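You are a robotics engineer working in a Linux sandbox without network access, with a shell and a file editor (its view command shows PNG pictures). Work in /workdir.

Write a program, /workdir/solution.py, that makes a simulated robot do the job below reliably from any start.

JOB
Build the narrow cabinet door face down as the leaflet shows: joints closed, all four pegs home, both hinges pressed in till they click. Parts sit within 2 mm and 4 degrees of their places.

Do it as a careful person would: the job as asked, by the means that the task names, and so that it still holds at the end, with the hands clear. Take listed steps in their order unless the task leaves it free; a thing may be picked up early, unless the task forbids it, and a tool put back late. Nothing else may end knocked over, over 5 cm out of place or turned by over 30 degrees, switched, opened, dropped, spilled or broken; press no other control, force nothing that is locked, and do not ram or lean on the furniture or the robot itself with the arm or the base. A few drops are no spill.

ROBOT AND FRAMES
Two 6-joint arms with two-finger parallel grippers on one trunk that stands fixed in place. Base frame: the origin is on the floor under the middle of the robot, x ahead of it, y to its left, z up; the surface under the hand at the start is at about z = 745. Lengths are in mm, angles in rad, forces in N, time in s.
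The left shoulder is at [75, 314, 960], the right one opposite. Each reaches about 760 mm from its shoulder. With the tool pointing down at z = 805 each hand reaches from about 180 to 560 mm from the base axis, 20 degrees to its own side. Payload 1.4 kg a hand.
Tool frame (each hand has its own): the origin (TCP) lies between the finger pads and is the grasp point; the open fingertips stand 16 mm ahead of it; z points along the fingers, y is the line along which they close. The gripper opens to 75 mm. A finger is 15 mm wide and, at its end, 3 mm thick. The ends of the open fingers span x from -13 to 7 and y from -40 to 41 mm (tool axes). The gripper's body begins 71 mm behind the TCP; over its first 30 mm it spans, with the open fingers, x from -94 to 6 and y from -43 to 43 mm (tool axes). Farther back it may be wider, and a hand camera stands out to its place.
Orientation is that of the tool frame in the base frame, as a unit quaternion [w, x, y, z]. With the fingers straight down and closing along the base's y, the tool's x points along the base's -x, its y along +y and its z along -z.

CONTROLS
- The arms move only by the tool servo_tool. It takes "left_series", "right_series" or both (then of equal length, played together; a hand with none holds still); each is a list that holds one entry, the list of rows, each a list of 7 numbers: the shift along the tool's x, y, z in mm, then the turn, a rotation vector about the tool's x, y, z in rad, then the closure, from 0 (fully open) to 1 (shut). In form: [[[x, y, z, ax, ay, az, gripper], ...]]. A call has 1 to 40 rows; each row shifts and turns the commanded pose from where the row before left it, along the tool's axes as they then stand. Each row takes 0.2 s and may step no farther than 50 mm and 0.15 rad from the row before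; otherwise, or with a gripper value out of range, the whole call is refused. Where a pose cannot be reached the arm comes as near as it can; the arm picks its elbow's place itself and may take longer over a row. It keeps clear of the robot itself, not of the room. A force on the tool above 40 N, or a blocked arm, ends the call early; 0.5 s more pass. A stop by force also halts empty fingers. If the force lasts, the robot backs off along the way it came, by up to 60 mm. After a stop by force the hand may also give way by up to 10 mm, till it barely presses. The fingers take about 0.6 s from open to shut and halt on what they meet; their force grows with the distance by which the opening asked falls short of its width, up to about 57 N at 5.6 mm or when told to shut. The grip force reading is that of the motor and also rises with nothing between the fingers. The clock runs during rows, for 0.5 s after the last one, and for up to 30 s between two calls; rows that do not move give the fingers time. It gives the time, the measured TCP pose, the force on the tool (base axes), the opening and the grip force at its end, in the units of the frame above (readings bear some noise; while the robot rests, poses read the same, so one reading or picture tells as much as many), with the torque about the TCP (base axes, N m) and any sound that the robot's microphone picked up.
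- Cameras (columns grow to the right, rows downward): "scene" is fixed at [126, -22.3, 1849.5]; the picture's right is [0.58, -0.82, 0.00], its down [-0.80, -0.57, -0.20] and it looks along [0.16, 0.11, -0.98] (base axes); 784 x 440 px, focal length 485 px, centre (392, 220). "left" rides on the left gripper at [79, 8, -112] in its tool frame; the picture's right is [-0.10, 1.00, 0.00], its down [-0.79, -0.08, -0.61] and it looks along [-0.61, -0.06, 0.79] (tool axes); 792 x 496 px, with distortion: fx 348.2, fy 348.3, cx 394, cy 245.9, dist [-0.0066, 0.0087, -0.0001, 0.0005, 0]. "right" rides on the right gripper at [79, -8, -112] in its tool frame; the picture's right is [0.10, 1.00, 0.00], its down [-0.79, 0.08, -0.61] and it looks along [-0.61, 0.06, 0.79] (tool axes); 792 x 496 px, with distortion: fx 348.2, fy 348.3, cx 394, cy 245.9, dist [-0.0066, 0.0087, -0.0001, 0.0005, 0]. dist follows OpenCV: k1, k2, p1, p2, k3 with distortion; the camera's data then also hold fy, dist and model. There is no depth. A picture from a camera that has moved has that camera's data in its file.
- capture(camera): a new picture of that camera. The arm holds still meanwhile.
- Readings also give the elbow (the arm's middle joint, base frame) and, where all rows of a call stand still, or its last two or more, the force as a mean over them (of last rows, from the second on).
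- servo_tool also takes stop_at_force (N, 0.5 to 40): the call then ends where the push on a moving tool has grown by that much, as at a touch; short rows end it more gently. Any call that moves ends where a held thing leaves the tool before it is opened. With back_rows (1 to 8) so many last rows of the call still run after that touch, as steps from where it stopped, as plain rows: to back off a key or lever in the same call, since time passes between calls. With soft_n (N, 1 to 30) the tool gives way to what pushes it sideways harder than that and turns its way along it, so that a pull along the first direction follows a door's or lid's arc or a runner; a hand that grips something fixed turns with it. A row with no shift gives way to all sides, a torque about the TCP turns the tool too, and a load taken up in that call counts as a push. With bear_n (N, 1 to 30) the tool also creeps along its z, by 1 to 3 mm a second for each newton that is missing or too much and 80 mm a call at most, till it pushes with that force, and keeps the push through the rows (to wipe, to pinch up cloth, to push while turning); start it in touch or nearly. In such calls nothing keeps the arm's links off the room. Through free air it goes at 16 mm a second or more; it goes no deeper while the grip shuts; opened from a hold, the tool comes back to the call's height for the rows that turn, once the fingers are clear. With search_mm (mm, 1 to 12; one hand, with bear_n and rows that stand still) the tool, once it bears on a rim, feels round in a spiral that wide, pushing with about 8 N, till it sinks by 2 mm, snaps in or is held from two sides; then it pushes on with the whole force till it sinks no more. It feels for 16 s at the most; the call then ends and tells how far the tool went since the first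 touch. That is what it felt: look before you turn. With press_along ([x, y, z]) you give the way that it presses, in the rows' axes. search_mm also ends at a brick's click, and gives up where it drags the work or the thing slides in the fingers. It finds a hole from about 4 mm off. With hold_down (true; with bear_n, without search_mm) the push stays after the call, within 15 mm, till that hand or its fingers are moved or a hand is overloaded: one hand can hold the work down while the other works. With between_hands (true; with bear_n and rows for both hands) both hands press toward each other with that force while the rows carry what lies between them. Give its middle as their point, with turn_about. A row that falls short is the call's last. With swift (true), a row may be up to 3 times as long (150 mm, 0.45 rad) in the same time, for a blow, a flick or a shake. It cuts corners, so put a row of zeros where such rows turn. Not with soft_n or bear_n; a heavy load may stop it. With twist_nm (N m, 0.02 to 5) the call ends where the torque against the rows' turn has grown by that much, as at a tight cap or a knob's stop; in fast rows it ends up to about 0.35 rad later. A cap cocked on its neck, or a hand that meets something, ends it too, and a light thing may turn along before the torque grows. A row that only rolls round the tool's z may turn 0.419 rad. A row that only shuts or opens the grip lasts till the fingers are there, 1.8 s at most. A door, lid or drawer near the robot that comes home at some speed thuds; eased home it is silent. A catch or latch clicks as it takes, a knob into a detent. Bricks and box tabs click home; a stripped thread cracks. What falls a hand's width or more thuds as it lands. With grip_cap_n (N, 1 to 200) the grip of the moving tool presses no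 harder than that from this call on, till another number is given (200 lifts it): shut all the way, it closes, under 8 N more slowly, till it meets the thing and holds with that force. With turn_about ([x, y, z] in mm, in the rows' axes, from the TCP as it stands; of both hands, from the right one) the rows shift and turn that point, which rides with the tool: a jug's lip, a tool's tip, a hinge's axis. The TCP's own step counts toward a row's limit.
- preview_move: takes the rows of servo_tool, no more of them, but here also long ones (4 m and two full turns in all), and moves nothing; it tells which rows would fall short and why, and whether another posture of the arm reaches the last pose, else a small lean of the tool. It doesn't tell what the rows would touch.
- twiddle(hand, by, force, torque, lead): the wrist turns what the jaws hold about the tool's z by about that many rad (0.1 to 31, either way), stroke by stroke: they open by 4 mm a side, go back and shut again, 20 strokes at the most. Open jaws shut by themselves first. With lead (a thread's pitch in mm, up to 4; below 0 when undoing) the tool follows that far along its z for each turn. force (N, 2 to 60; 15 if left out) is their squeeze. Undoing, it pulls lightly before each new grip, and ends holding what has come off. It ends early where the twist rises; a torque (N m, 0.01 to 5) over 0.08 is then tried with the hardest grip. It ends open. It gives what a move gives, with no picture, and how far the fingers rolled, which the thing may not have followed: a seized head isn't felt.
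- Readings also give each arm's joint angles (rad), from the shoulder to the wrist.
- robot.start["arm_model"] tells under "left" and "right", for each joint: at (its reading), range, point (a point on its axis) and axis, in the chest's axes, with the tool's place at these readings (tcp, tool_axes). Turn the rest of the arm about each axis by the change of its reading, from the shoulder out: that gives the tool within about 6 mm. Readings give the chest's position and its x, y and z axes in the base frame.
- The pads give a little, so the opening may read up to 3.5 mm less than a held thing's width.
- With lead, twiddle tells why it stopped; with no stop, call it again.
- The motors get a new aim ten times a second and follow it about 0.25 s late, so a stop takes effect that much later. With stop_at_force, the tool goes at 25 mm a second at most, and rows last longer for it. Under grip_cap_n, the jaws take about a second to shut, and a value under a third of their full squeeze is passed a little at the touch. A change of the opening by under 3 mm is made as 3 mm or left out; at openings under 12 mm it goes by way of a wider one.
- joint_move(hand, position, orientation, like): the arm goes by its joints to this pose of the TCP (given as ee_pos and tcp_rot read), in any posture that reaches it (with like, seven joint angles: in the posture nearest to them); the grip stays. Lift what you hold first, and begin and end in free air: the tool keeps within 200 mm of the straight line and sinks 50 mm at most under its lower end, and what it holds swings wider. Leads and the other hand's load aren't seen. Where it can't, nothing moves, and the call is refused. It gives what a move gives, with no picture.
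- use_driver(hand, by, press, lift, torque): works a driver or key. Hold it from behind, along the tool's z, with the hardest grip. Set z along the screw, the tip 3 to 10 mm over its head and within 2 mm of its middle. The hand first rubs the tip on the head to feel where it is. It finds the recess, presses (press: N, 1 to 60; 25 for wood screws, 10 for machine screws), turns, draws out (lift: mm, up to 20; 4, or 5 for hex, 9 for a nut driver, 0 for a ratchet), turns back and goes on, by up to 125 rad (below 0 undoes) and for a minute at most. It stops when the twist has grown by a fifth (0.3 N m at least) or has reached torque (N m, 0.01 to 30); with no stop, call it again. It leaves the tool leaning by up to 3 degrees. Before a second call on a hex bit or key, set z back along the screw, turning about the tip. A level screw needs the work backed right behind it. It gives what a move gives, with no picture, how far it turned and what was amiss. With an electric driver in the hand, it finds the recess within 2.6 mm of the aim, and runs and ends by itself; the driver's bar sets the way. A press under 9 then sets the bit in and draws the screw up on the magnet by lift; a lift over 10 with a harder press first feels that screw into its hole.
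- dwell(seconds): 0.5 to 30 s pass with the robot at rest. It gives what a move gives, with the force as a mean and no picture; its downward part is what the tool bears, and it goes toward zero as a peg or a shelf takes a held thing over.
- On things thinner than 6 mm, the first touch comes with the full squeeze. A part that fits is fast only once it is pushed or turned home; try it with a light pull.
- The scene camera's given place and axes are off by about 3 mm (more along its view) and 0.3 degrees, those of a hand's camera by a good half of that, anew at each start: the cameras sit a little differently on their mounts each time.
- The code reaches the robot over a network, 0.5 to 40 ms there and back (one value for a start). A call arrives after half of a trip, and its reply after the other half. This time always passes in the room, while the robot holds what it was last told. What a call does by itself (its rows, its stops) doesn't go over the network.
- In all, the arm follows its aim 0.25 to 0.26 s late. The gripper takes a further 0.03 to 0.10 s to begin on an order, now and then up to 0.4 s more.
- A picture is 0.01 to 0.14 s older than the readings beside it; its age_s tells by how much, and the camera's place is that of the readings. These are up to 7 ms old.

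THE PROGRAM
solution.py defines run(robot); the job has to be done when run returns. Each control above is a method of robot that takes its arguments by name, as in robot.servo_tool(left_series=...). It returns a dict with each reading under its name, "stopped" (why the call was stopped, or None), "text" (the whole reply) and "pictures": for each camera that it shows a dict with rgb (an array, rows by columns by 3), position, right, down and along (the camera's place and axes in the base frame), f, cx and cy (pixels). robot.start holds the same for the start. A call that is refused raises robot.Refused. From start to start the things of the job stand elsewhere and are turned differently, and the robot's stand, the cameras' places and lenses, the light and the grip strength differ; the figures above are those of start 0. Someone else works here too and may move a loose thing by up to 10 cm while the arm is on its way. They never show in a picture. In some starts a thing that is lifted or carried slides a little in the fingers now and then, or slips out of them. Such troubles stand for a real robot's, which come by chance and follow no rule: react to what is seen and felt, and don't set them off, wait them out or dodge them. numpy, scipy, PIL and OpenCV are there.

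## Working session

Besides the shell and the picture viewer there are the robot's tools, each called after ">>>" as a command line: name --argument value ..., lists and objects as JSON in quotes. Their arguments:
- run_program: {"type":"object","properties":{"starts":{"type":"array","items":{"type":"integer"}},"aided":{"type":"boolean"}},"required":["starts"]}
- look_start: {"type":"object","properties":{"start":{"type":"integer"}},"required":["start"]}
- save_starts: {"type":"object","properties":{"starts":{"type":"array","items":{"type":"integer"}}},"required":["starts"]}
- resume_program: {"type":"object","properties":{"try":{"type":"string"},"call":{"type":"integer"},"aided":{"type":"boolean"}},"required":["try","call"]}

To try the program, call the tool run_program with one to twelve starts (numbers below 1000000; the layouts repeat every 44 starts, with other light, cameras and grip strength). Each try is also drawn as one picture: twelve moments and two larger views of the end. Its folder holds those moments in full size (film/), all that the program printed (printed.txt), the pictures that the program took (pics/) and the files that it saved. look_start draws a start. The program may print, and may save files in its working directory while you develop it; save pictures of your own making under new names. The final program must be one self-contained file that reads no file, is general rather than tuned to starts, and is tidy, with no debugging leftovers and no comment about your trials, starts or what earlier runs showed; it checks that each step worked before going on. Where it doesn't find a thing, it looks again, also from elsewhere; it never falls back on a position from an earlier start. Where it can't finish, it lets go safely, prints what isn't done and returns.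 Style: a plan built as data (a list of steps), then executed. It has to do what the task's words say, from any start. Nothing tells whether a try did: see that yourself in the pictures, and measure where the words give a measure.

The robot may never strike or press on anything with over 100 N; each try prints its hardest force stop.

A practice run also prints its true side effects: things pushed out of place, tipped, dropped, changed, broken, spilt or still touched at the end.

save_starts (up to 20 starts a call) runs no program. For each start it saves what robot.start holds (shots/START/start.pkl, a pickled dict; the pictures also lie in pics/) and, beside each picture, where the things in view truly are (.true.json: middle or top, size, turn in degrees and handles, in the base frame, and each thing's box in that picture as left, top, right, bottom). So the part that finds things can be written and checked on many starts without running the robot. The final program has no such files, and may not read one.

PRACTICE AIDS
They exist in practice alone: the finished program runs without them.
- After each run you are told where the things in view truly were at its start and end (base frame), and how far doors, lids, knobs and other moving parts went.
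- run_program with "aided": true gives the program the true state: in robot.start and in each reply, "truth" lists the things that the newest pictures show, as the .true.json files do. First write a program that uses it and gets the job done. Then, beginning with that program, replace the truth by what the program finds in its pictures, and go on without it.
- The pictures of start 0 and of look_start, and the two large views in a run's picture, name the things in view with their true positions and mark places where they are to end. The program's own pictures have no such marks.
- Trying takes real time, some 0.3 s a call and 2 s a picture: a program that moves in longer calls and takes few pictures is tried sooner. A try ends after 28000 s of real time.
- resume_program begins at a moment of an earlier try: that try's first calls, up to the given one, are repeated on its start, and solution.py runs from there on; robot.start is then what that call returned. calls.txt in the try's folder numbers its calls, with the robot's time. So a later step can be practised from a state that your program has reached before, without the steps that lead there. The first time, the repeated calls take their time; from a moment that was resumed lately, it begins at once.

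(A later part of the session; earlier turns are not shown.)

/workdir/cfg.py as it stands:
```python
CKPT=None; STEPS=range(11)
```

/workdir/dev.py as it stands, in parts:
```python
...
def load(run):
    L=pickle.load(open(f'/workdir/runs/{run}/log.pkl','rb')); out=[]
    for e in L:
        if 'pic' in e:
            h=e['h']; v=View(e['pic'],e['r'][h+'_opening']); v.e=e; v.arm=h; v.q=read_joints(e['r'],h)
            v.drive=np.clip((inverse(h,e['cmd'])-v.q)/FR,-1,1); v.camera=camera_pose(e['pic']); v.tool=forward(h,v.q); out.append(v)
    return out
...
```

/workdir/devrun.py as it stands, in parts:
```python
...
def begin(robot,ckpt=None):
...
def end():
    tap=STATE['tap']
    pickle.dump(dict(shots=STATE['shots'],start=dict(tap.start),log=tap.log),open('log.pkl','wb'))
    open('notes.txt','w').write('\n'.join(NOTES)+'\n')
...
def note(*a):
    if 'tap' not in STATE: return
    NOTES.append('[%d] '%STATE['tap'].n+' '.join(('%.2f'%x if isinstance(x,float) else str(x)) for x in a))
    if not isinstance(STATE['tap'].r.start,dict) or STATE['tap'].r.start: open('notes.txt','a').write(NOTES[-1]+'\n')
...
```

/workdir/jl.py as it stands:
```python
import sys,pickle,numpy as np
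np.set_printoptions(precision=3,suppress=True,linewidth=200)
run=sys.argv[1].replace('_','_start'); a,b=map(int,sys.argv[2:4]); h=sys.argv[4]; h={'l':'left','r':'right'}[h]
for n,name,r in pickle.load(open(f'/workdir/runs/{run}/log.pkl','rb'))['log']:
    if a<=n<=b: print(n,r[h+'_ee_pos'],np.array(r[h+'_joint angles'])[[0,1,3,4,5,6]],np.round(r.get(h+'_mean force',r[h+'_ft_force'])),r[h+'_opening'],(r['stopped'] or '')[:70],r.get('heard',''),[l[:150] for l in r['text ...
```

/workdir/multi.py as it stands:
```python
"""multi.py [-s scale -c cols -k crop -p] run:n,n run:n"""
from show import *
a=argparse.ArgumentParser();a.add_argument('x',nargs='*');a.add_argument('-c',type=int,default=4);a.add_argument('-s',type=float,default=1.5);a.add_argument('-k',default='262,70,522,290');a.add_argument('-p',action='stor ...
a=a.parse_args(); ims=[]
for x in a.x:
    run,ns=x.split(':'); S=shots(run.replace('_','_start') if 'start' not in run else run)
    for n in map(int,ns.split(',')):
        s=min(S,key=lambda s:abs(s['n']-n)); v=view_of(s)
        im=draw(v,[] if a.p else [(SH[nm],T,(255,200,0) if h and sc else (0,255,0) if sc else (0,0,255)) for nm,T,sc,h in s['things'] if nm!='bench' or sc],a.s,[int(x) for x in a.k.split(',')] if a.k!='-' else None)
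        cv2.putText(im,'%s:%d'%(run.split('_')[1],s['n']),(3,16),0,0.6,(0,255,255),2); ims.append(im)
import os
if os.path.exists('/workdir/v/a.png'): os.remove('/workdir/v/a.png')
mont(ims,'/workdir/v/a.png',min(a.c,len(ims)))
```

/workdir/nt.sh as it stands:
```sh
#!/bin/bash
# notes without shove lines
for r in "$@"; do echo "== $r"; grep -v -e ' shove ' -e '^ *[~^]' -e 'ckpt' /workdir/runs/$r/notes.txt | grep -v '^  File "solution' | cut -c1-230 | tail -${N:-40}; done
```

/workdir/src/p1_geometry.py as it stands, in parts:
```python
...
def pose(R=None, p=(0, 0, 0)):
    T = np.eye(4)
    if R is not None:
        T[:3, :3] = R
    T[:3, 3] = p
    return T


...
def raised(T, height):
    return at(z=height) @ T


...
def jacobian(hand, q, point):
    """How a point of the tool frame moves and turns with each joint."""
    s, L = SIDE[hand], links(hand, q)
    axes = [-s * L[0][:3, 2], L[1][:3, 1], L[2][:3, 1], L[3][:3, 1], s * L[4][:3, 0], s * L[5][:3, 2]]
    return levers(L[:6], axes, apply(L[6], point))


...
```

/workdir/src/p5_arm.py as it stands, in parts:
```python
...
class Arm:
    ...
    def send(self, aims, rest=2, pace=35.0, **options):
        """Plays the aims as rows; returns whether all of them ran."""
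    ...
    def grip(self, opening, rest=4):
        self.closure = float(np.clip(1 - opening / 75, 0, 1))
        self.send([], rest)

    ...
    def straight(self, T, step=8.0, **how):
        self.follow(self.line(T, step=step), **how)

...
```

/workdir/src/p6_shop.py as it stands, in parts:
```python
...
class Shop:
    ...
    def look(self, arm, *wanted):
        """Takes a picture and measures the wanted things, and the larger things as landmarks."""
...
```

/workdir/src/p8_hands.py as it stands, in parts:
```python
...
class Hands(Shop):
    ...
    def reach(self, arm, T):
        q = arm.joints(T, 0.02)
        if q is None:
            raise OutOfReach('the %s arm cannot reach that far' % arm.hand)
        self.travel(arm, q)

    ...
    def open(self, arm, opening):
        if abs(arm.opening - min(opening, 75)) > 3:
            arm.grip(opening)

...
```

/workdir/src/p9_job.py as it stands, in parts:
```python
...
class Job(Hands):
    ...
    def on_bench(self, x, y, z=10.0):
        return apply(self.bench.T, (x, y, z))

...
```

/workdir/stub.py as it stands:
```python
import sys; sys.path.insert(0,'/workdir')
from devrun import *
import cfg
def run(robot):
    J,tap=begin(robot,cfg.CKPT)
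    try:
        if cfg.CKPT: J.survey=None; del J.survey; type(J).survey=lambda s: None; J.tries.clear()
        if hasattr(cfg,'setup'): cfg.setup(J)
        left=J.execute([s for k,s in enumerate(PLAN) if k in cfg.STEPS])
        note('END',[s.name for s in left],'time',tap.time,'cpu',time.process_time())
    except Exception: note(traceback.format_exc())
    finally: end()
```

```bash
cd /workdir; cat > stops.py <<'EOF'
import pickle,sys,glob
for r in sys.argv[1:]:
  for f in sorted(glob.glob(f'/workdir/runs/{r}*/log.pkl')):
    L=pickle.load(open(f,'rb'))
    print(f[14:-8],[(n,r.get('heard') or '',(r.get('stopped') or '').split(': ',1)[-1].split('; the comm')[0][:110]) for n,_,r in L['log'] if r.get('heard') or r.get('stopped')])
EOF
python3 stops.py 028; N=400 ./nt.sh 028_start0 | cut -c1-170 | grep -v -e TRUTH -e stooped -e 'hold ' | awk 'NR>44' | head -90
```

```text
028_start0 [(877, '', 'the arm was blocked'), (899, '', 'the force on the tool passed its limit at 198 N (the readings are from after the stop)')]
028_start13 [(542, '', 'the arm was blocked'), (543, 'snap', ''), (545, '', 'the force on the tool passed its limit at 52 N (the readings are from after the stop)'), (627, '', 'the arm was blocked'), (628, 'snap', '')]
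028_start17 []
028_start30 []
028_start41 []
028_start9 []
[375] over True [-0.17  0.06  0.22 -0.   -0.   -0.03] [14.23  0.38 36.52] [0.51 0.26 0.6 ]
[384] touch [-1.28  1.2   7.3   0.    0.01 -0.  ] [14.25  0.37 36.53]
[397] pressed 7 [ 0.86  0.05 -0.49  0.01 -0.    0.  ] [14.25  0.37 36.53]
[400] left True [ 0.04  0.06 -0.22 -0.    0.    0.  ]
[400] PASSED far right peg
[400] STEP near right peg 1 inf
[400] fetch peg left 1.62 True [ -6.27 280.66  -0.05] 0.00 grip [-3.27 -3.27 39.73] [ 0.24  0.24 -0.94]
[410] took peg left True 6.40 [-0.39 -0.6  -0.04 -0.06  0.36 -0.14]
[422] over True [-0.02  0.09 -0.68  0.    0.01 -0.01] [ 8.91  0.31 39.45] [1.58 0.45 3.26]
[450] touch [-0.56  0.57  8.4  -0.   -0.   -0.  ] [ 8.89  0.31 39.5 ]
[459] pressed 7 [-0.79  0.22  8.84  0.   -0.    0.  ] [ 8.86  0.32 39.59]
[469] pressed 13 [-1.31  0.82  8.14  0.    0.   -0.  ] [ 8.84  0.33 39.65]
[483] pressed 19 [-1.11  0.57 -0.73 -0.    0.   -0.  ] [ 8.84  0.33 39.65]
[486] left True [-0.05 -0.04 -0.01  0.   -0.    0.  ]
[486] PASSED near right peg
[486] STEP near left peg 1 inf
[486] fetch peg left 0.81 True [-56.34 279.88  -0.05] 0.00 grip [-3.09  0.   40.  ] [ 0.17  0.   -0.98]
[499] took peg left True 6.40 [-2.37  0.62 -3.36 -0.04  0.55  0.45]
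[509] over True [-0.41  0.25  0.33  0.01  0.01 -0.  ] [ 4.66  0.38 42.55] [1.61 0.45 3.42]
[519] touch [-0.41 -0.06  8.03  0.    0.    0.  ] [ 4.65  0.37 42.58]
[530] pressed 7 [-1.1   0.23 -1.32  0.    0.   -0.  ] [ 4.65  0.37 42.58]
[533] left True [ 0.61  1.21 -0.14  0.   -0.    0.  ]
[533] PASSED near left peg
[533] STEP left hinge 1 inf
[533] fetch hinge left 0.34 True [-216.06  255.19    1.49] 3.41 grip [-3.41  0.   61.93] [ 0.34  0.   -0.94]
[546] took hinge left True 17.20 [-0.75 -0.19 -1.89 -0.18  1.08 -0.07]
[562] over True [-0.75  0.22 -1.07 -0.01  0.    0.  ] [20.26 -0.38 60.43] [0.27 0.21 0.49]
[578] touch [ 0.43  0.08 12.18 -0.    0.    0.  ] [20.26 -0.34 60.39]
[589] over True [ 0.49 -0.16  0.42 -0.01  0.   -0.  ] [20.33 -0.31 60.3 ] [0.24 0.18 0.47]
[602] touch [ 0.4   0.57 14.15  0.    0.   -0.  ] [20.35 -0.29 60.27]
[624] over False [ 0.54  0.29 -0.47  0.01  0.01 -0.  ] [20.4  -0.25 60.18] [0.23 0.16 0.46]
[633] touch [-0.13  0.62 12.36  0.    0.01 -0.  ] [20.43 -0.24 60.16]
[648] over True [-0.5  -0.05 -0.32  0.    0.01  0.  ] [20.47 -0.23 60.09] [0.22 0.15 0.45]
[657] touch [-0.02 -0.35 11.75 -0.    0.    0.  ] [20.44 -0.22 60.08]
[658] SETBACK the hinge does not find its hole
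[676] find hinge True
[678] unconfirmed hinge False 1.08
[680] unconfirmed hinge False 1.06
[684] unconfirmed hinge False 0.79
[692] unconfirmed hinge False 4.85
[694] unconfirmed hinge True 119.30
[696] unconfirmed hinge False 0.00
[698] unconfirmed hinge False 13.91
[758] STEP left hinge 2 inf
[758] fetch hinge left 19.61 False [-252.14  201.48   22.56] 112.98 grip [11.32  0.   -3.07] [-0.87  0.    0.5 ]
[770] took hinge left True 33.20 [-3.67 -0.87 -0.26  0.1   0.19 -0.18]
[781] fetch hinge right 5.34 False [-197.8   148.4    20.93] 105.00 grip [ 8.5   0.   48.01] [-0.87  0.   -0.5 ]
[792] took hinge right True 17.20 [-0.39  0.39 -0.34  0.02  0.26 -1.01]
[804] fetch hinge left 0.20 True [-213.44 -124.02   -0.08] 0.01 grip [-4.49  0.   60.19] [ 0.64  0.   -0.77]
[814] took hinge left True 17.40 [-0.61  0.06  0.33  0.03 -0.09 -0.23]
[843] over False [ 7.36 -0.92  4.59  0.03 -0.    0.01] [35.36 -0.37 48.82] [0.23 0.17 0.39]
[853] touch [13.1  -4.14 24.71 -0.02 -0.03 -0.  ] [35.38 -0.34 48.83]
[877] SETBACK the left arm was stopped: stopped in row 4 (left hand): the arm was blocked; the commanded pose is now the measured one
[903] find hinge True
[905] unconfirmed hinge False 26.90
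[907] unconfirmed hinge False 16.74
[912] unconfirmed hinge False 1.20
[979] STEP left hinge 3 inf
[979] find hinge False
[1045] SETBACK the part is not to be found
[1047] STEP left hinge 4 inf
[1047] find hinge False
[1113] SETBACK the part is not to be found
[1115] STEP left hinge 5 inf
[1115] find hinge False
[1123] unconfirmed hinge False 12.39
[1125] unconfirmed hinge True 116.63
[1127] unconfirmed hinge False 0.00
[1129] unconfirmed hinge False 6.65
[1189] SETBACK the part is not to be found
[1191] STEP left hinge 6 inf
[1191] find hinge False
[1257] SETBACK the part is not to be found
[1259] STEP left hinge 7 inf
[1259] find hinge False
[1325] SETBACK the part is not to be found
[1327] STEP left hinge 8 inf
[1327] find hinge False
[1393] SETBACK the part is not to be found
[1397] END ['left hinge', 'right hinge'] time 2951.70 cpu 792.51
```

```bash
cd /workdir; python3 multi.py 028_0:546,562,578,657,676,678,843,853 -s 1 -c 4 -k 160,40,640,400;  python3 - <<'EOF'
import pickle
L=pickle.load(open('/workdir/runs/028_start0/log.pkl','rb'))
for s in L['shots']:
    if s['n'] in (533,546,562,578,657,676,678,843,853,879,881,903) or 876<s['n']<903: print(s['n'],[(t['name'][-5:],t['centre'],t['yaw'],t['tilt']) for t in s['truth'] if 'hinge' in t['name'] or 'bored' in t['name']])
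EOF
```

```text
533 [('stile', [505.0, 46.0, 763.0], -90.0, 0), ('hinge', [290.0, 304.0, 790.0], -90.0, 0), ('hinge', [223.0, 250.0, 760.0], -89.0, 117)]
546 [('stile', [505.0, 46.0, 763.0], -90.0, 0), ('hinge', [290.0, 305.0, 790.0], -90.0, 1), ('hinge', [223.0, 250.0, 760.0], -89.0, 117)]
562 [('stile', [505.0, 46.0, 763.0], -90.0, 0), ('hinge', [509.0, 109.0, 809.0], -91.0, 2), ('hinge', [223.0, 250.0, 760.0], -89.0, 117)]
578 [('stile', [505.0, 47.0, 763.0], -90.0, 0), ('hinge', [509.0, 109.0, 808.0], -91.0, 2), ('hinge', [223.0, 250.0, 760.0], -89.0, 117)]
657 [('stile', [505.0, 47.0, 763.0], -90.0, 0), ('hinge', [508.0, 108.0, 808.0], -91.0, 2), ('hinge', [222.0, 250.0, 759.0], -89.0, 118)]
678 [('stile', [505.0, 47.0, 763.0], -90.0, 0), ('hinge', [511.0, 109.0, 808.0], -91.0, 2), ('hinge', [222.0, 250.0, 759.0], -89.0, 118)]
843 [('stile', [505.0, 46.0, 764.0], -90.0, 0), ('hinge', [540.0, 113.0, 809.0], -66.0, 1), ('hinge', [520.0, 106.0, 823.0], -90.0, 1)]
853 [('stile', [505.0, 46.0, 763.0], -90.0, 0), ('hinge', [541.0, 113.0, 809.0], -68.0, 0), ('hinge', [521.0, 105.0, 823.0], -90.0, 2)]
902 [('stile', [503.0, 48.0, 763.0], -89.0, 0), ('hinge', [562.0, 108.0, 801.0], -89.0, 35), ('hinge', [478.0, 118.0, 782.0], -104.0, 111)]
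```

View /workdir/v/a.png

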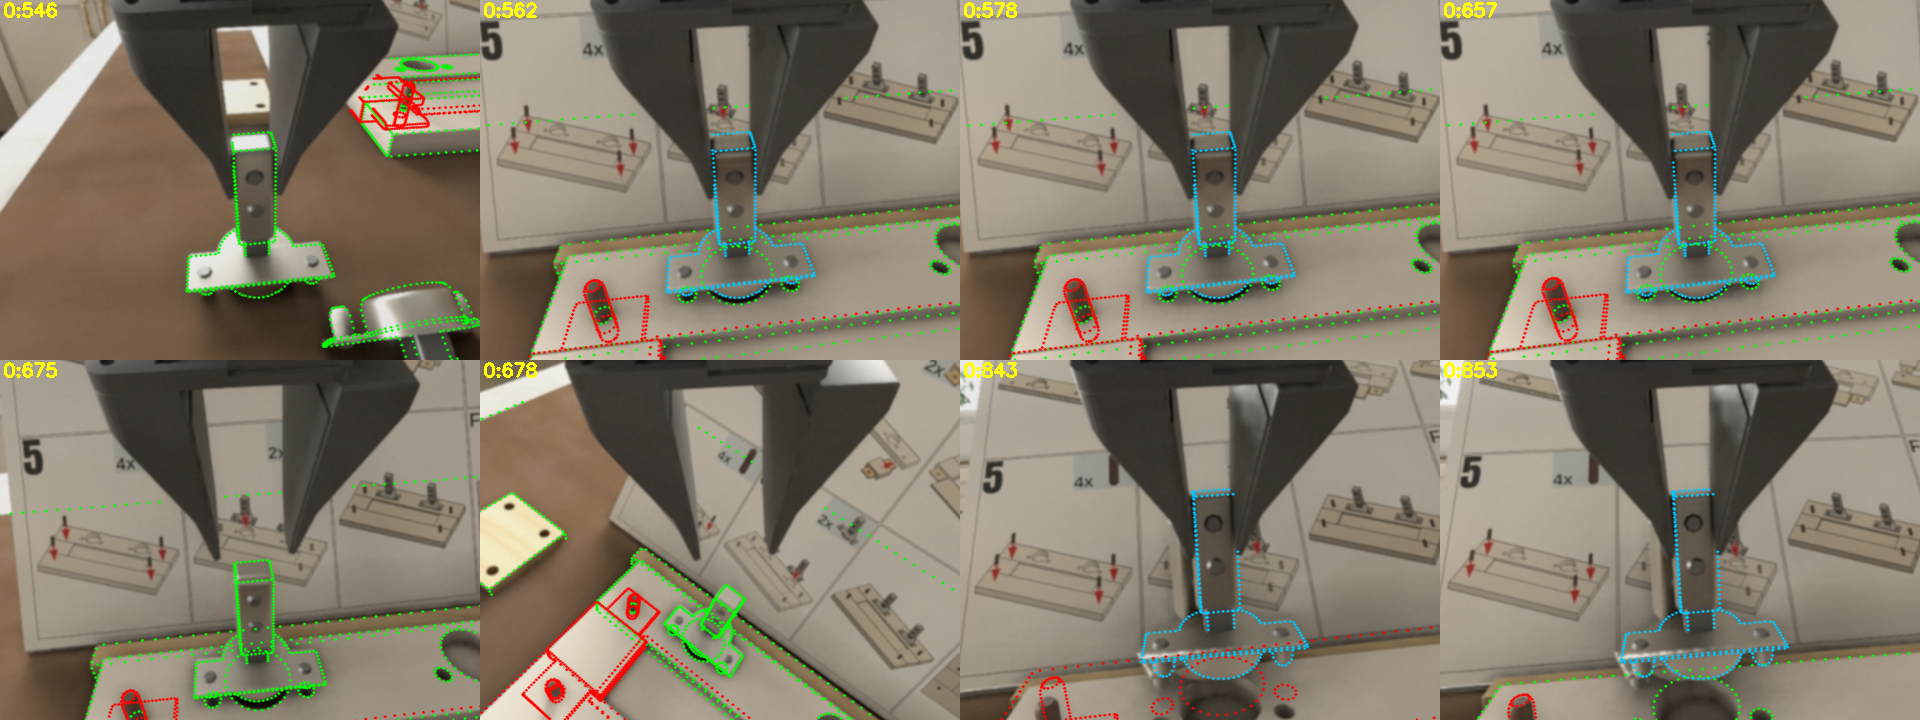

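```bash
cd /workdir; python3 jl.py 028_0 874 902 l | cut -c1-170 | awk 'NR<6 || NR>17'; grep -E '^ *(89[5-9]|90[0-2]) ' runs/028_start0/calls.txt; python3 jl.py 028_13 538 548 r | cut -c1-170;  python3 jl.py 028_13 626 632 r | cut -c1-170; grep -E '^ *(54[3-8]) ' runs/028_start13/calls.txt; python3 - <<'EOF'
import pickle
L=pickle.load(open('/workdir/runs/028_start13/log.pkl','rb'))
print([r['text'][-700:] for n,_,r in L['log'] if n==543])
EOF
```

```text
874 [518.5, 109.4, 831.9] [0.459 0.635 1.672 0.253 1.871 0.407] [-3.  2. 23.] 17.2   []
875 [520.2, 106.8, 837.4] [0.456 0.611 1.702 0.209 1.85  0.419] [ 2.  1. 10.] 17.2   []
876 [519.0, 107.6, 835.0] [0.456 0.62  1.686 0.236 1.85  0.408] [-3.  1. 22.] 17.2   []
877 [524.2, 106.1, 838.4] [0.454 0.623 1.674 0.227 1.852 0.408] [-3.  2. 22.] 17.2 stopped in row 4 (left hand): the arm was blocked; the commanded pose   []
878 [524.7, 106.4, 839.1] [0.454 0.623 1.672 0.227 1.854 0.408] [-1.  0.  1.] 17.2   []
891 [520.1, 105.4, 837.6] [0.449 0.625 1.66  0.265 1.824 0.412] [2. 1. 6.] 17.4   []
892 [521.3, 104.7, 837.9] [0.45  0.625 1.665 0.251 1.829 0.412] [ 1.  1. 11.] 17.4   []
893 [521.4, 104.5, 838.0] [0.452 0.625 1.665 0.25  1.831 0.412] [ 1.  1. 12.] 17.4   []
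894 [521.6, 104.6, 838.0] [0.452 0.625 1.665 0.25  1.831 0.412] [ 0.  1. 11.] 17.4   []
895 [521.6, 104.7, 838.0] [0.452 0.623 1.67  0.241 1.833 0.412] [-0.  0. 12.] 17.4   []
896 [521.0, 105.4, 832.8] [0.461 0.635 1.67  0.236 1.859 0.405] [-8.  2. 25.] 17.4   []
897 [521.9, 106.1, 831.7] [0.457 0.639 1.67  0.234 1.855 0.408] [-8.  2. 26.] 17.4   []
898 [520.7, 107.6, 830.7] [0.454 0.641 1.663 0.251 1.848 0.41 ] [-4.  2. 24.] 17.4   []
899 [488.1, 111.2, 783.7] [0.456 0.712 1.696 0.291 1.792 0.429] [-4.  1. 21.] 28.1 stopped in row 1 (left hand): the force on the tool passed its limit a  []
900 [433.2, 139.5, 831.2] [0.449 0.637 1.569 0.785 1.782 0.426] [ 0. -0. -1.] 28.3   []
901 [432.7, 138.8, 831.1] [0.45  0.637 1.569 0.787 1.782 0.426] [-0.  1. -1.] 28.3   []
895 1504.5 s servo_tool
896 1506.6 s servo_tool
897 1507.7 s servo_tool
898 1509.2 s servo_tool
899 1510.1 s servo_tool
900 1513.9 s servo_tool
901 1514.6 s joint_move
902 1514.6 s capture
538 [495.9, 58.8, 828.8] [ 0.848  0.819  1.564 -0.061  2.272  0.56 ] [-2. -0.  5.] 17.2   []
539 [495.9, 58.8, 828.8] [ 0.848  0.819  1.564 -0.061  2.272  0.56 ] [-2. -1.  6.] 17.2   []
540 [494.4, 59.5, 826.3] [ 0.848  0.822  1.566 -0.059  2.264  0.56 ] [-1. -1. 12.] 17.2   []
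541 [493.6, 58.7, 823.5] [ 0.846  0.824  1.567 -0.058  2.257  0.562] [-2. -1. 17.] 17.2   []
542 [495.3, 59.8, 828.0] [ 0.846  0.819  1.567 -0.066  2.264  0.564] [-1. -2. 22.] 17.2 stopped in row 7 (right hand): the arm was blocked; the commanded pose  []
543 [505.7, 61.8, 819.7] [ 0.867  0.89   1.567 -0.229  2.389  0.518] [-12.  -9.  17.] 17.8  snap []
544 [506.1, 61.7, 820.6] [ 0.867  0.888  1.567 -0.227  2.389  0.518] [-18. -12.  20.] 17.8   []
545 [504.6, 66.1, 791.7] [ 0.857  0.941  1.566 -0.258  2.32   0.543] [-11.  -7.  13.] 28.8 stopped in row 1 (right hand): the force on the tool passed its limit   []
546 [505.1, 63.6, 860.0] [ 0.853  0.789  1.524 -0.047  2.32   0.538] [-0. -0. -1.] 28.8   []
547 [504.5, 64.0, 859.1] [ 0.855  0.791  1.524 -0.047  2.318  0.539] [-1. -0. -0.] 28.8   []
626 [498.6, -65.0, 818.6] [ 0.625  0.604  1.988 -0.297  2.082  0.424] [-2. -1. 15.] 17.3   []
627 [501.3, -63.8, 823.0] [ 0.625  0.6    1.984 -0.304  2.091  0.422] [-2. -1. 20.] 17.3 stopped in row 7 (right hand): the arm was blocked; the commanded pose  []
628 [511.3, -62.7, 818.0] [ 0.637  0.654  1.986 -0.426  2.157  0.389] [-16.  -7.  20.] 17.6  snap []
629 [511.6, -62.9, 819.0] [ 0.637  0.651  1.986 -0.426  2.157  0.389] [-17.  -8.  20.] 17.6   []
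630 [506.4, -61.2, 790.6] [ 0.63   0.712  1.99  -0.449  2.107  0.41 ] [-3. -1.  4.] 28.6   []
631 [500.3, -72.5, 811.2] [ 0.609  0.621  1.974 -0.272  2.075  0.412] [ 0.  1. -1.] 28.7   []
632 [499.5, -71.6, 810.4] [ 0.611  0.621  1.974 -0.272  2.073  0.412] [ 0.  0. -0.] 28.7   []
543 884.2 s servo_tool
544 885.5 s servo_tool
545 886.4 s servo_tool
546 889.1 s servo_tool
547 889.9 s joint_move
548 889.9 s capture
[" -0.03]\nleft_opening: 28.3\nleft_finger_force: 0.0\nleft_joint angles: [-0.145, -0.117, 0.0, 1.852, 1.405, 1.564, -0.15]\nleft_elbow: [49.0, 298.0, 1222.0]\nright_ee_pos: [505.7, 61.8, 819.7]\nright_tcp_rot: [0.539, 0.029, 0.841, -0.016]\nright_ft_force: [-19.5, -13.8, 23.9]\nright_mean force: [-12.49, -8.73, 16.82]\nright_moment: [0.44, 0.29, 0.97]\nright_opening: 17.8\nright_finger_force: 55.4\nright_joint angles: [0.867, 0.89, 0.0, 1.567, -0.229, 2.389, 0.518]\nright_elbow: [204.8, -128.1, 1125.9]\nright joints allow a turn about the tool's z of: [1.396, -2.618]\nchest position: [-0.7, -0.4, 960.1]\nchest axes: [[1.0, 0.0, 0.0009], [0.0, 1.0, 0.0004], [-0.0009, -0.0004, 1.0]]\nheard: snap\nstops so far: 1"]
```

```bash
cd /workdir; grep -E '^\[(8[7-9][0-9])\] shove' runs/028_start0/notes.txt | tail -12 | cut -c1-150; python3 - <<'EOF'
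import pickle,glob,numpy as np
np.set_printoptions(precision=2,suppress=True,linewidth=200)
for f in sorted(glob.glob('/workdir/runs/028*/log.pkl'))+['/workdir/runs/025_start3/log.pkl','/workdir/runs/025_start42/log.pkl']:
    L=pickle.load(open(f,'rb')); prev=None
    out={'left':[],'right':[]}
    for n,name,r in L['log']:
        for h in out:
            if prev and name=='servo_tool' and r[h+'_ee_pos'][2]>850 and np.linalg.norm(np.subtract(r[h+'_ee_pos'],prev[h+'_ee_pos']))>3 and h+'_mean force' in r:
                out[h].append(np.r_[r[h+'_mean force'],r[h+'_ft_force'],r[h+'_moment']])
        prev=r
    for h,a in out.items():
        a=np.array(a); print(f[14:-8],h,len(a),'mean',a.mean(0)[:3],'sd',a.std(0),'max',abs(a).max(0)[:3])
EOF
```

```text
[886] shove 149.77 0.00 [  -0.4   -0.5 -149.8    5.5   -2.2   -4.3] [-0.14 -1.1   0.  ] [-1.95 -2.69 -9.6 ]
[887] shove 146.52 0.00 [   0.5   -0.3 -146.5   -9.9   -3.5    2. ] [-0.07 -0.55  0.  ] [  6.39  -3.61 -24.26]
[888] shove 145.93 1.00 [  -0.    -0.8 -145.9  -10.6   -2.9    0.6] [-0.03 -0.28  0.  ] [  5.74  -2.75 -24.76]
[889] shove 143.55 1.00 [   0.9   -1.2 -143.6  -12.3   -6.7    0.7] [-0.02 -0.14  0.  ] [  6.17  -2.61 -25.66]
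[890] shove 149.47 1.00 [  -0.6    1.2 -149.5   18.4   -3.6    2.7] [ 0.11 -0.31  0.  ] [ -0.5   -0.99 -13.05]
[891] shove 149.91 1.00 [   3.7   -0.3 -149.9   11.9  -26.3    4.1] [ 0.02 -0.13  0.  ] [-2.02 -1.   -6.25]
[892] shove 150.01 1.00 [   2.1    0.  -150.    11.6  -17.5    2.4] [ 0.58 -0.17  0.  ] [ -1.49  -0.9  -10.78]
[893] shove 150.08 1.00 [   2.2    0.8 -150.1   10.5  -16.3    3.6] [ 0.89 -0.17  0.  ] [ -0.96  -0.53 -11.8 ]
[894] shove 150.00 1.00 [   2.4    1.  -150.    10.9  -16.9    4.1] [ 1.23 -0.04  0.  ] [ -0.48  -1.21 -11.13]
[895] shove 150.26 1.00 [   1.7    1.1 -150.3   12.3  -11.3    3.5] [1.59 0.11 0.  ] [  0.16  -0.43 -11.96]
[896] shove 145.99 1.00 [   2.2    0.2 -146.   -15.2   -6.4    3.4] [1.59 0.11 0.  ] [  7.66  -1.87 -24.7 ]
[897] shove 144.36 2.35 [   2.1   -0.2 -144.4  -15.3   -8.2    1.7] [1.59 0.11 0.  ] [  8.11  -2.27 -25.8 ]
028_start0 left 205 mean [-0.56  0.02 -0.04] sd [1.86 0.96 0.61 1.96 1.06 0.71 0.03 0.03 0.03] max [3.53 2.85 1.09]
028_start0 right 105 mean [-0.65 -0.26 -0.06] sd [1.62 0.68 0.66 1.73 0.78 0.81 0.02 0.03 0.03] max [3.4  2.35 1.21]
028_start13 left 12 mean [0.47 0.22 0.03] sd [1.48 0.8  0.89 1.52 0.8  0.81 0.04 0.03 0.03] max [2.84 2.26 1.49]
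028_start13 right 19 mean [ 0.02 -0.21  0.05] sd [1.41 0.79 0.71 1.45 0.97 0.78 0.03 0.03 0.03] max [3.03 2.07 1.01]
028_start17 left 168 mean [ 0.06  0.14 -0.08] sd [2.34 1.12 0.53 2.33 1.26 0.64 0.03 0.03 0.03] max [4.01 3.84 1.36]
028_start17 right 117 mean [-0.36 -0.08 -0.13] sd [2.12 0.89 0.56 2.13 0.94 0.72 0.03 0.03 0.03] max [3.53 2.04 1.16]
028_start30 left 12 mean [-0.2  -0.12 -0.13] sd [1.02 0.75 0.78 1.36 0.94 0.9  0.02 0.03 0.04] max [2.1  1.51 1.13]
028_start30 right 12 mean [0.34 0.2  0.05] sd [1.34 1.3  0.61 1.42 1.09 0.68 0.03 0.02 0.03] max [1.82 2.53 0.87]
028_start41 left 11 mean [0.35 0.35 0.26] sd [1.35 0.84 0.79 1.44 0.95 0.92 0.03 0.01 0.03] max [2.4  2.32 1.41]
028_start41 right 15 mean [ 0.25  0.03 -0.04] sd [1.33 0.87 0.72 1.26 0.99 1.06 0.02 0.03 0.03] max [2.35 2.61 1.08]
028_start9 left 20 mean [ 0.11  0.02 -0.16] sd [1.18 0.98 0.81 1.45 0.99 0.92 0.03 0.03 0.02] max [2.56 3.13 1.2 ]
028_start9 right 13 mean [0.5  0.23 0.29] sd [1.35 1.36 0.61 1.38 1.2  0.79 0.02 0.03 0.03] max [2.59 3.29 1.02]
025_start3 left 21 mean [-0.08  0.28  0.09] sd [1.56 0.49 0.69 1.69 0.92 1.01 0.03 0.02 0.03] max [2.58 1.61 0.99]
025_start3 right 14 mean [-0.16 -0.15 -0.08] sd [1.71 0.82 0.63 1.78 0.88 0.78 0.03 0.03 0.03] max [2.95 2.06 1.1 ]
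025_start42 left 83 mean [-0.48 -0.23 -0.66] sd [1.81 1.15 0.58 1.88 1.26 0.74 0.04 0.03 0.03] max [3.55 3.45 1.75]
025_start42 right 26 mean [-0.37 -0.31 -0.08] sd [2.05 1.3  0.65 2.11 1.46 0.8  0.03 0.02 0.03] max [3.71 2.8  1.1 ]
```

```bash
cd /workdir; grep ckpt runs/028_start13/notes.txt | head -3; cat > solution.py <<'EOF'
import sys; sys.path.insert(0,'/workdir')
from devrun import *
def run(robot):
    J,tap=begin(robot,'/workdir/runs/028_start13/s0.ckpt')
    try:
        arm=J.arms[1]
        T=pose(ry(-20*DEG)@DOWN,J.on_bench(-60,100,17))
        arm.grip(0)
        J.reach(arm,raised(T,40)); J.look(arm); arm.straight(raised(T,25)); arm.straight(raised(T,15))
        note('fric',arm.friction*1000,'bias',arm.bias*1000)
        def step(j,d):
            aim=arm.aim.copy(); aim[j]+=d; ok=arm.send([aim],3)
            r=arm.reply; w=np.r_[r['left_mean force'],r['left_moment']]; Jm=jacobian('left',arm.q,(0,0,0))*np.array([[.001]*3+[1]*3]).T
            note('lead',((arm.aim-arm.q)*1000).round(0),'z %.1f'%r['left_ee_pos'][2],'F',w[:3].round(1),'tau/K',(-Jm.T@w/STIFFNESS*1000).round(0),r['stopped'] or '')
            return ok
        for d in [-.01]*8+[.01]*8+[.01]*8+[.02]*2+[-.02]*2+[-.01]*14: 
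            if not step(1,d): break
    except Exception: note(traceback.format_exc())
    finally: end()
EOF
```

```text
[40] ckpt s0 call 40
[94] ckpt s1 call 94
[140] ckpt s2 call 140
```

>>> resume_program --try "028_start13" --call 40

```text
start 13: the program ran to its end; ended at 192 s after 49 calls; force stops 0; side effects: none; picture: runs/029_start13/film.png
truly, at the start (base frame, mm): bored stile middle [500.0, -4.0, 763.0], turned -90.0 degrees; plain stile middle [383.0, 412.0, 762.0], turned 5.0 degrees; door rail middle [295.0, -191.0, 763.0], turned 73.0 degrees; door rail middle [372.0, -75.0, 763.0], turned -96.0 degrees; raised door panel middle [455.0, -289.0, 760.0], turned -90.0 degrees; walnut peg middle [451.0, 276.0, 772.0], turned -90.0 degrees; walnut peg middle [451.0, 231.0, 772.0], turned -90.0 degrees; walnut peg middle [501.0, 276.0, 772.0], turned -90.0 degrees; walnut peg middle [501.0, 231.0, 772.0], turned -90.0 degrees; press-in hinge middle [531.0, 285.0, 766.0], turned -139.0 degrees; press-in hinge middle [351.0, 318.0, 766.0], turned -124.0 degrees; door layout board middle [488.0, -4.0, 756.0], turned -90.0 degrees; cabinet door leaflet middle [651.0, -4.0, 887.0], turned -90.0 degrees
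truly, at the end (base frame, mm): bored stile middle [501.0, -4.0, 763.0], turned -90.0 degrees; plain stile middle [383.0, 412.0, 762.0], turned 5.0 degrees; door rail middle [295.0, -191.0, 763.0], turned 73.0 degrees; door rail middle [372.0, -75.0, 763.0], turned -96.0 degrees; raised door panel middle [455.0, -289.0, 760.0], turned -90.0 degrees; walnut peg middle [451.0, 276.0, 772.0], turned -90.0 degrees; walnut peg middle [451.0, 231.0, 772.0], turned -90.0 degrees; walnut peg middle [501.0, 276.0, 772.0], turned -90.0 degrees; walnut peg middle [501.0, 231.0, 772.0], turned -90.0 degrees; press-in hinge middle [531.0, 285.0, 766.0], turned -139.0 degrees; door layout board middle [488.0, -4.0, 756.0], turned -90.0 degrees; cabinet door leaflet middle [651.0, -4.0, 887.0], turned -90.0 degrees; folded orange t-shirt middle [404.0, -581.0, 774.0], turned -89.0 degrees; folded orange t-shirt middle [412.0, -578.0, 754.0], turned -91.0 degrees
```

```bash
cd /workdir; cp stub.py solution.py; cut -c1-150 runs/029_start13/notes.txt
```

```text
[47] fric [ 5.88 21.17 15.66 16.1  13.33 13.01] bias [-1.31 -1.24 -4.39 -1.12 -0.14 -1.37]
[48] lead [  5.  10.   9. -15.  13.  -9.] z 787.8 F [0.4 0.2 0.7] tau/K [ 2.  4.  3.  7. -5.  1.] 
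[49] lead [  5.   0.   9. -15.  12.  -9.] z 788.1 F [ 0.6 -0.4 -0. ] tau/K [ 0.  2.  4. 19.  3. -4.] 
[50] lead [  5. -10.   9. -15.  12.  -9.] z 788.4 F [ 0.2 -0.1 -0.4] tau/K [-0. -2. -0.  2.  4. -1.] 
[51] lead [  5. -19.   9. -15.  12.  -9.] z 788.7 F [ 0.7 -0.3 -0.4] tau/K [ 1. -0.  2. 15.  3. -4.] 
[52] lead [  5. -29.   9. -15.  12.  -9.] z 789.1 F [ 1.3 -0.8 -0.5] tau/K [-0.  1.  6. 35.  2. -4.] 
[53] lead [  5. -37.   9. -15.  12.  -9.] z 789.6 F [ 1.4 -0.6 -0.8] tau/K [ 0. -1.  5. 32. -3.  1.] 
[54] lead [  5. -31.   9. -13.  12.  -9.] z 795.8 F [ 2.  -1.  -0.6] tau/K [ 0.  1.  8. 46. -0. -3.] 
[55] lead [  5. -32.   9. -13.  12.  -9.] z 799.6 F [ 1.6 -1.  -0.9] tau/K [-1. -1.  6. 41.  2. -4.] 
[56] lead [  5. -22.   9. -13.  12.  -9.] z 799.4 F [ 1.  -0.6 -0.5] tau/K [-0. -0.  4. 26.  3. -1.] 
[57] lead [  5. -14.   7.  -8.  12.  -9.] z 799.2 F [ 1.  -0.5 -0.1] tau/K [ 1.  1.  4. 20.  2. -5.] 
[58] lead [ 3. -4.  7. -8. 12. -9.] z 799.0 F [0.2 0.1 0.1] tau/K [ 1.  1.  1.  4.  1. -1.] 
[59] lead [ 3.  6.  7. -8. 12. -9.] z 798.6 F [-0.4  0.2  0.4] tau/K [ 0.  1. -1. -9. -2. -4.] 
[60] lead [ 3. 14.  7. -8. 12. -9.] z 798.2 F [-0.5 -0.2  0.4] tau/K [-2.  1. -1. -7.  8. -3.] 
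[61] lead [ 3. 24.  7. -6. 12. -9.] z 797.8 F [ 0.2 -0.   0.8] tau/K [ 0.  4.  3.  6. -3.  3.] 
[62] lead [ 3. 20.  7. -6. 12. -9.] z 792.2 F [-0.4  0.4  0.9] tau/K [ 1.  3.  0. -8.  0. -1.] 
[63] lead [ 3. 23.  5. -6. 12. -9.] z 789.0 F [-0.4  0.2  0.7] tau/K [-0.  2. -0. -9.  1.  1.] 
[64] lead [ 3. 21.  5. -6. 12. -9.] z 784.2 F [-0.2 -0.1  0.7] tau/K [-1.  3.  1. -2.  6. -0.] 
[65] lead [ 3. 24.  5. -6. 12. -9.] z 781.4 F [0.2 0.3 1.1] tau/K [ 2.  6.  4.  6. -6.  1.] 
[66] lead [ 3. 25.  3. -5. 12. -7.] z 777.3 F [-0.2  0.3  0.8] tau/K [ 1.  3.  1. -5. -1.  2.] 
[67] lead [ 1. 27.  3. -5. 12. -9.] z 773.6 F [-0.1  0.5  2.8] tau/K [ 2. 13.  7.  2. -9.  0.] 
[68] lead [ 1. 37.  3. -5. 12. -7.] z 773.3 F [-1.6  0.4  4.8] tau/K [ -2.  20.   6. -25.   6.  -2.] 
[69] lead [ 1. 45.  3. -5. 12. -7.] z 772.8 F [-1.2  0.6  6.6] tau/K [ -0.  30.  13. -13.   0.   1.] 
[70] lead [ 1. 55.  3. -5. 12. -5.] z 772.4 F [-2.3  1.1  8.2] tau/K [ -1.  35.  12. -33.  -0.   2.] 
[71] lead [ 1. 63.  3. -5. 12. -5.] z 772.2 F [-2.3  1.2  9.7] tau/K [ -1.  43.  16. -32.   4.   3.] 
[72] lead [ -1.  78.  12. -13.  10.  -7.] z 771.7 F [-3.5  2.  13.5] tau/K [ -0.  59.  20. -54.  -5.  10.] 
[73] lead [  1.  94.  14. -13.  10.  -7.] z 771.0 F [-4.   1.9 17. ] tau/K [ -2.  75.  28. -53.  -0.   7.] 
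[74] lead [  1.  76.  16. -17.  10.  -5.] z 771.6 F [-3.4  1.4 15.2] tau/K [ -2.  68.  27. -42.   3.   2.] 
[75] lead [  1.  58.  16. -17.  10.  -5.] z 772.1 F [-3.1  1.3 12.5] tau/K [ -2.  56.  21. -35.   3.   4.] 
[76] lead [  1.  48.  16. -19.  10.  -5.] z 772.5 F [-2.4  1.1  9.9] tau/K [ -1.  44.  17. -30.  -0.  -0.] 
[77] lead [  1.  38.  16. -19.  10.  -3.] z 772.9 F [-2.5  1.3  8.9] tau/K [ -0.  38.  12. -40.  -1.   4.] 
[78] lead [  1.  30.  16. -19.  10.  -5.] z 773.3 F [-2.1  0.7  7.4] tau/K [ -2.  32.  11. -28.   6.  -1.] 
[79] lead [  1.  20.  17. -20.  10.  -5.] z 773.6 F [-1.3  0.4  5.8] tau/K [ -2.  27.  11. -10.   1.   1.] 
[80] lead [ -1.  11.  17. -20.   8.  -5.] z 773.9 F [-1.2  0.6  4.8] tau/K [ -0.  21.   7. -20.   1.   1.] 
[81] lead [  1.   1.  17. -20.   8.  -5.] z 774.3 F [ 0.2 -0.3  3.6] tau/K [-1. 18. 11. 14.  2.  0.] 
[82] lead [  1.  -7.  16. -20.   8.  -5.] z 774.6 F [ 0.8 -0.6  2.5] tau/K [-1. 15. 12. 29.  4. -1.] 
[83] lead [  1. -17.  16. -20.   8.  -5.] z 774.9 F [ 0.4 -0.4  0.7] tau/K [-1.  5.  5. 16.  4. -3.] 
[84] lead [  1. -25.  16. -20.   8.  -3.] z 775.1 F [ 1.4 -0.8 -0.4] tau/K [-0.  2.  6. 35.  4. -2.] 
[85] lead [  3. -33.  14. -17.   8.  -3.] z 775.7 F [ 1.8 -1.  -0.6] tau/K [ 0.  2.  8. 45. -0. -5.] 
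[86] lead [  1. -33.  14. -13.   8.  -3.] z 779.9 F [ 1.7 -1.  -0.7] tau/K [ 1.  0.  7. 42.  0. -8.] 
[87] lead [  1. -39.  14. -13.   8.  -3.] z 781.9 F [ 1.2 -0.8 -0.7] tau/K [-1. -1.  5. 30.  1. -0.] 
[88] lead [  1. -39.  14. -13.   8.  -3.] z 786.1 F [ 1.1 -0.5 -0.8] tau/K [ 0. -1.  4. 29. -1. -2.] 
[89] lead [  1. -39.  14. -15.   6.  -5.] z 790.3 F [ 1.2 -0.9 -0.6] tau/K [-1.  0.  6. 35.  7. -4.] 
```

```bash
cd /workdir; N=400 ./nt.sh 028_start9 | cut -c1-190 | grep -v -e PASSED | head -44; N=400 ./nt.sh 028_start41 | cut -c1-190 | grep -B4 -A5 'cannot reach'; N=400 ./nt.sh 028_start30 | cut -c1-190 | grep -A22 'STEP panel'
```

```text
== 028_start9
[32] find plain stile True
[34] find panel True
[38] find rail True
[40] find hinge True
[44] STEP left rail 1 179.20
[49] fetch rail left 0.67 True [-190.09 -145.12    0.16] 0.00 grip [-3.    0.   19.68] [ 0.17  0.   -0.98]
[56] took rail left True 51.20 [ 0.04  0.72 -1.04  0.12  0.15  0.1 ]
[91] depth [ 0.23  0.   -0.   -0.    0.    0.  ]
[94] door rai [-49.7 124.4  -0. ] -0.0; stile [5.9 0.4 0. ]
[94] TRUTH boredsti [467, 110, 763] y0 t0; doorrai [418, 235, 763] y-1 t0; doorrai [244, -162, 763] y59 t0;
[94] STEP right rail 1 107.26
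[94] fetch rail left 3.56 True [-221.62 -274.79    0.14] 0.01 grip [ 8.54 -0.   19.53] [-0.64  0.   -0.77]
[99] SETBACK the left arm cannot reach that far
[101] STEP right rail 2 107.28
[113] fetch rail right 5.20 False [-221.68 -274.45    0.21] 0.02 grip [ 0.17  0.   19.5 ] [-0.17  0.   -0.98]
[120] took rail right True 51.20 [-0.73 -0.74 -0.18 -0.23  0.28  0.08]
[130] fetch rail left 0.72 True [-136.47 -180.45   -0.02] 0.03 grip [ 3.   -0.   19.68] [-0.17  0.   -0.98]
[135] SETBACK the rail is not where it was
[137] find rail True
[139] unconfirmed rail True 55.96
[141] STEP right rail 3 71.59
[143] fetch rail left 2.73 True [-164.62 -132.61    0.15] 0.00 grip [ 6.58 -0.   20.1 ] [-0.5   0.   -0.87]
[147] SETBACK the left arm cannot reach that far
[149] STEP right rail 4 71.53
[154] fetch rail left 4.94 True [-164.49 -132.43    0.16] 0.01 grip [ 4.69 -0.   20.15] [-0.34  0.   -0.94]
[158] SETBACK the left arm cannot reach that far
[160] STEP right rail 5 71.50
[165] fetch rail right 4.94 False [-164.46 -132.4     0.18] 0.01 grip [-1.7  0.  18.7] [ 0.  0. -1.]
[181] took rail right True 51.20 [-1.28  2.48  0.05 -0.29  0.22  0.47]
[192] fetch rail right 0.70 True [-176.47 -120.09   -0.04] 0.04 grip [ 3.   -0.   19.68] [-0.17  0.   -0.98]
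[200] took rail right True 51.20 [ 0.14 -0.41 -0.22  0.01  0.2  -0.2 ]
[239] depth [-0.16 -0.18  0.18 -0.    0.01  0.  ]
[242] door rai [-49.9 124.4  -0.1] 0.1; rai [ -50.3 -124.1    0.1] -180.0; stile [6.  0.1 0. ]
[242] TRUTH boredsti [467, 111, 763] y0 t0; doorrai [417, 235, 763] y1 t0; doorrai [416, -13, 763] y180 t0;
[242] STEP panel 1 113.91
[242] fetch panel right 4.00 True [ -50.85 -284.77    0.2 ] 0.01 grip [ 0.    4.73 20.15] [-0.   -0.34 -0.94]
[249] took panel right True 57.80 [-0.33  0.1  -0.29 -0.11  0.28 -0.16]
[285] door pan [-73.9  -0.8   0. ] 179.9; rai [-50.8 123.5  -0.1] 0.5; rai [ -50.  -124.1    0.1] -179.8; stile [ 6.4 -0.3  0. ]
[285] TRUTH boredsti [467, 111, 763] y0 t0; doorrai [417, 234, 763] y1 t0; doorrai [416, -12, 763] y179 t0; doorpan [393, 110, 760] y-1 t0; layouboa [571, 96, 436] y0 t0;
[312] door pan [-47.9  -1.5  -0. ] 180.0; rai [-50.6 122.8  -0.1] 1.0; rai [ -50.3 -123.7    0.1] -180.0; stile [ 6. -0.  0.]
[312] TRUTH boredsti [467, 111, 763] y0 t0; plainsti [359, 477, 763] y90 t0; doorrai [417, 234, 763] y1 t0; doorrai [416, -12, 763] y179 t0; doorpan [418, 110, 760] y0 t0; layouboa [571, 96,
[312] STEP plain stile 1 182.77
[312] fetch plain stile left 5.72 True [-110.44  365.54    0.48] 1.02 grip [ -0.   -20.17  19.5 ] [ 0.    0.17 -0.98]
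[38] find rail True
[40] PASSED bored stile against the fence
[40] STEP left rail 1 147.81
[45] fetch rail right 5.05 False [-198.83  -97.74    0.06] 0.00 grip [-1.7  0.  18.7] [ 0.  0. -1.]
[49] SETBACK the right arm cannot reach that far
[51] STEP left rail 2 147.84
[60] fetch rail right 6.69 False [-198.61  -97.78    0.04] 0.01 grip [ 2.18  0.   19.81] [-0.34  0.   -0.94]
[68] took rail right True 51.10 [ 0.52  0.84 -0.2   0.02 -0.1   0.  ]
[78] fetch rail left 0.68 True [-130.54  -60.44   -0.  ] 0.02 grip [-3.    0.   19.68] [ 0.17  0.   -0.98]
[88] took rail left True 50.90 [ 0.19  0.08  0.14  0.32  0.25 -0.04]
[143] STEP panel 1 113.97
[143] fetch panel right 4.21 True [ -50.59 -284.92    0.08] 0.01 grip [ 0.    4.73 20.15] [-0.   -0.34 -0.94]
[150] took panel right True 57.90 [-0.03  0.46 -0.6   0.02 -0.15  0.19]
[188] door pan [-72.5  -0.8   0.1] 179.7; rai [ -50.1 -125.2    0.1] -180.0; rai [-50.7 122.4   0.1] 0.5; stile [ 6.3 -0.2  0. ]
[188] TRUTH boredsti [456, 146, 763] y0 t0; doorrai [405, 268, 763] y2 t0; doorrai [406, 22, 763] y179 t0; doorpan [383, 145, 760] y0 t0;
[214] door pan [-48.   0.  -0.] -180.0; rai [ -50.3 -123.3    0.1] 179.6; rai [-51.  122.5   0.1] 1.0; stile [6.2 0.3 0. ]
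[214] TRUTH boredsti [456, 146, 763] y0 t0; plainsti [346, 511, 763] y90 t0; doorrai [405, 268, 763] y2 t0; doorrai [406, 22, 763] y179 t0; doorpan [408, 146, 760] y0 t0;
[214] PASSED panel
[214] STEP plain stile 1 182.54
[214] fetch plain stile left 5.40 True [-110.69  365.08    1.43] 1.13 grip [ -0.  -18.3  18.7] [ 0.  0. -1.]
[227] took plain stile left True 51.60 [ 0.31 -0.09  1.15 -0.1  -0.13 -0.23]
[233] tips [array([-102.37, -122.8 ,    0.08]), array([-102.92,  121.72,    0.08])]
[275] door pla [-131.8    0.4    1.5] 179.9; pan [-48.    0.3  -0. ] -180.0; rai [ -50.3 -123.     0.1] 179.6; rai [-50.9 122.8   0.1] 1.0; stile [ 6.4 -1.6  0. ]
[301] door pla [-121.3   -0.9    1.3] 179.7; pan [-48.    0.3  -0. ] -180.0; rai [ -50.3 -123.     0.1] 179.6; rai [-50.9 122.8   0.1] 1.0; stile [ 6.1 -2.   0. ]
[322] door pla [-120.8   -1.6    1.4] -179.7; pan [-48.    0.2  -0. ] -180.0; rai [ -50.3 -123.1    0.1] 179.6; rai [-51.  122.7   0.1] 1.0; stile [ 6.5 -1.3  0. ]
[340] door pla [-121.2    1.3    1.2] 179.8; pan [-48.    0.2  -0. ] -180.0; rai [ -50.3 -123.1    0.1] 179.6; rai [-50.9 122.7   0.1] 1.0; stile [ 6.3 -1.1  0. ]
[357] door pla [-127.4   -2.5    1.6] -180.0; pan [-48.    0.3  -0. ] -180.0; rai [ -50.3 -123.     0.1] 179.6; rai [-50.9 122.7   0.1] 1.0; stile [ 6.1 -1.6  0. ]
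[360] door pla [-127.    -2.5    0.1] -179.5; pan [-47.9   0.3  -0. ] -180.0; rai [ -50.2 -123.     0.1] 179.6; rai [-50.9 122.7   0.1] 1.0; stile [ 6.  -1.5  0. ]
[360] STEP plain stile 2 19.25
[360] fetch plain stile left 3.57 True [-126.95   -2.45    0.14] 0.00 grip [-0.   -3.   19.68] [ 0.    0.17 -0.98]
[369] took plain stile left True 51.60 [-0.06  1.05  0.78 -0.09  0.09 -0.33]
[370] tips [array([-102.16, -122.71,    0.1 ]), array([-102.96,  121.72,    0.1 ])]
[386] door pla [-117.4   -1.5    0.6] 179.8; pan [-47.9   0.1  -0. ] -179.9; rai [ -50.2 -123.2    0.1] 179.6; rai [-51.  122.5   0.1] 1.0; stile [ 6.3 -0.3  0. ]
```

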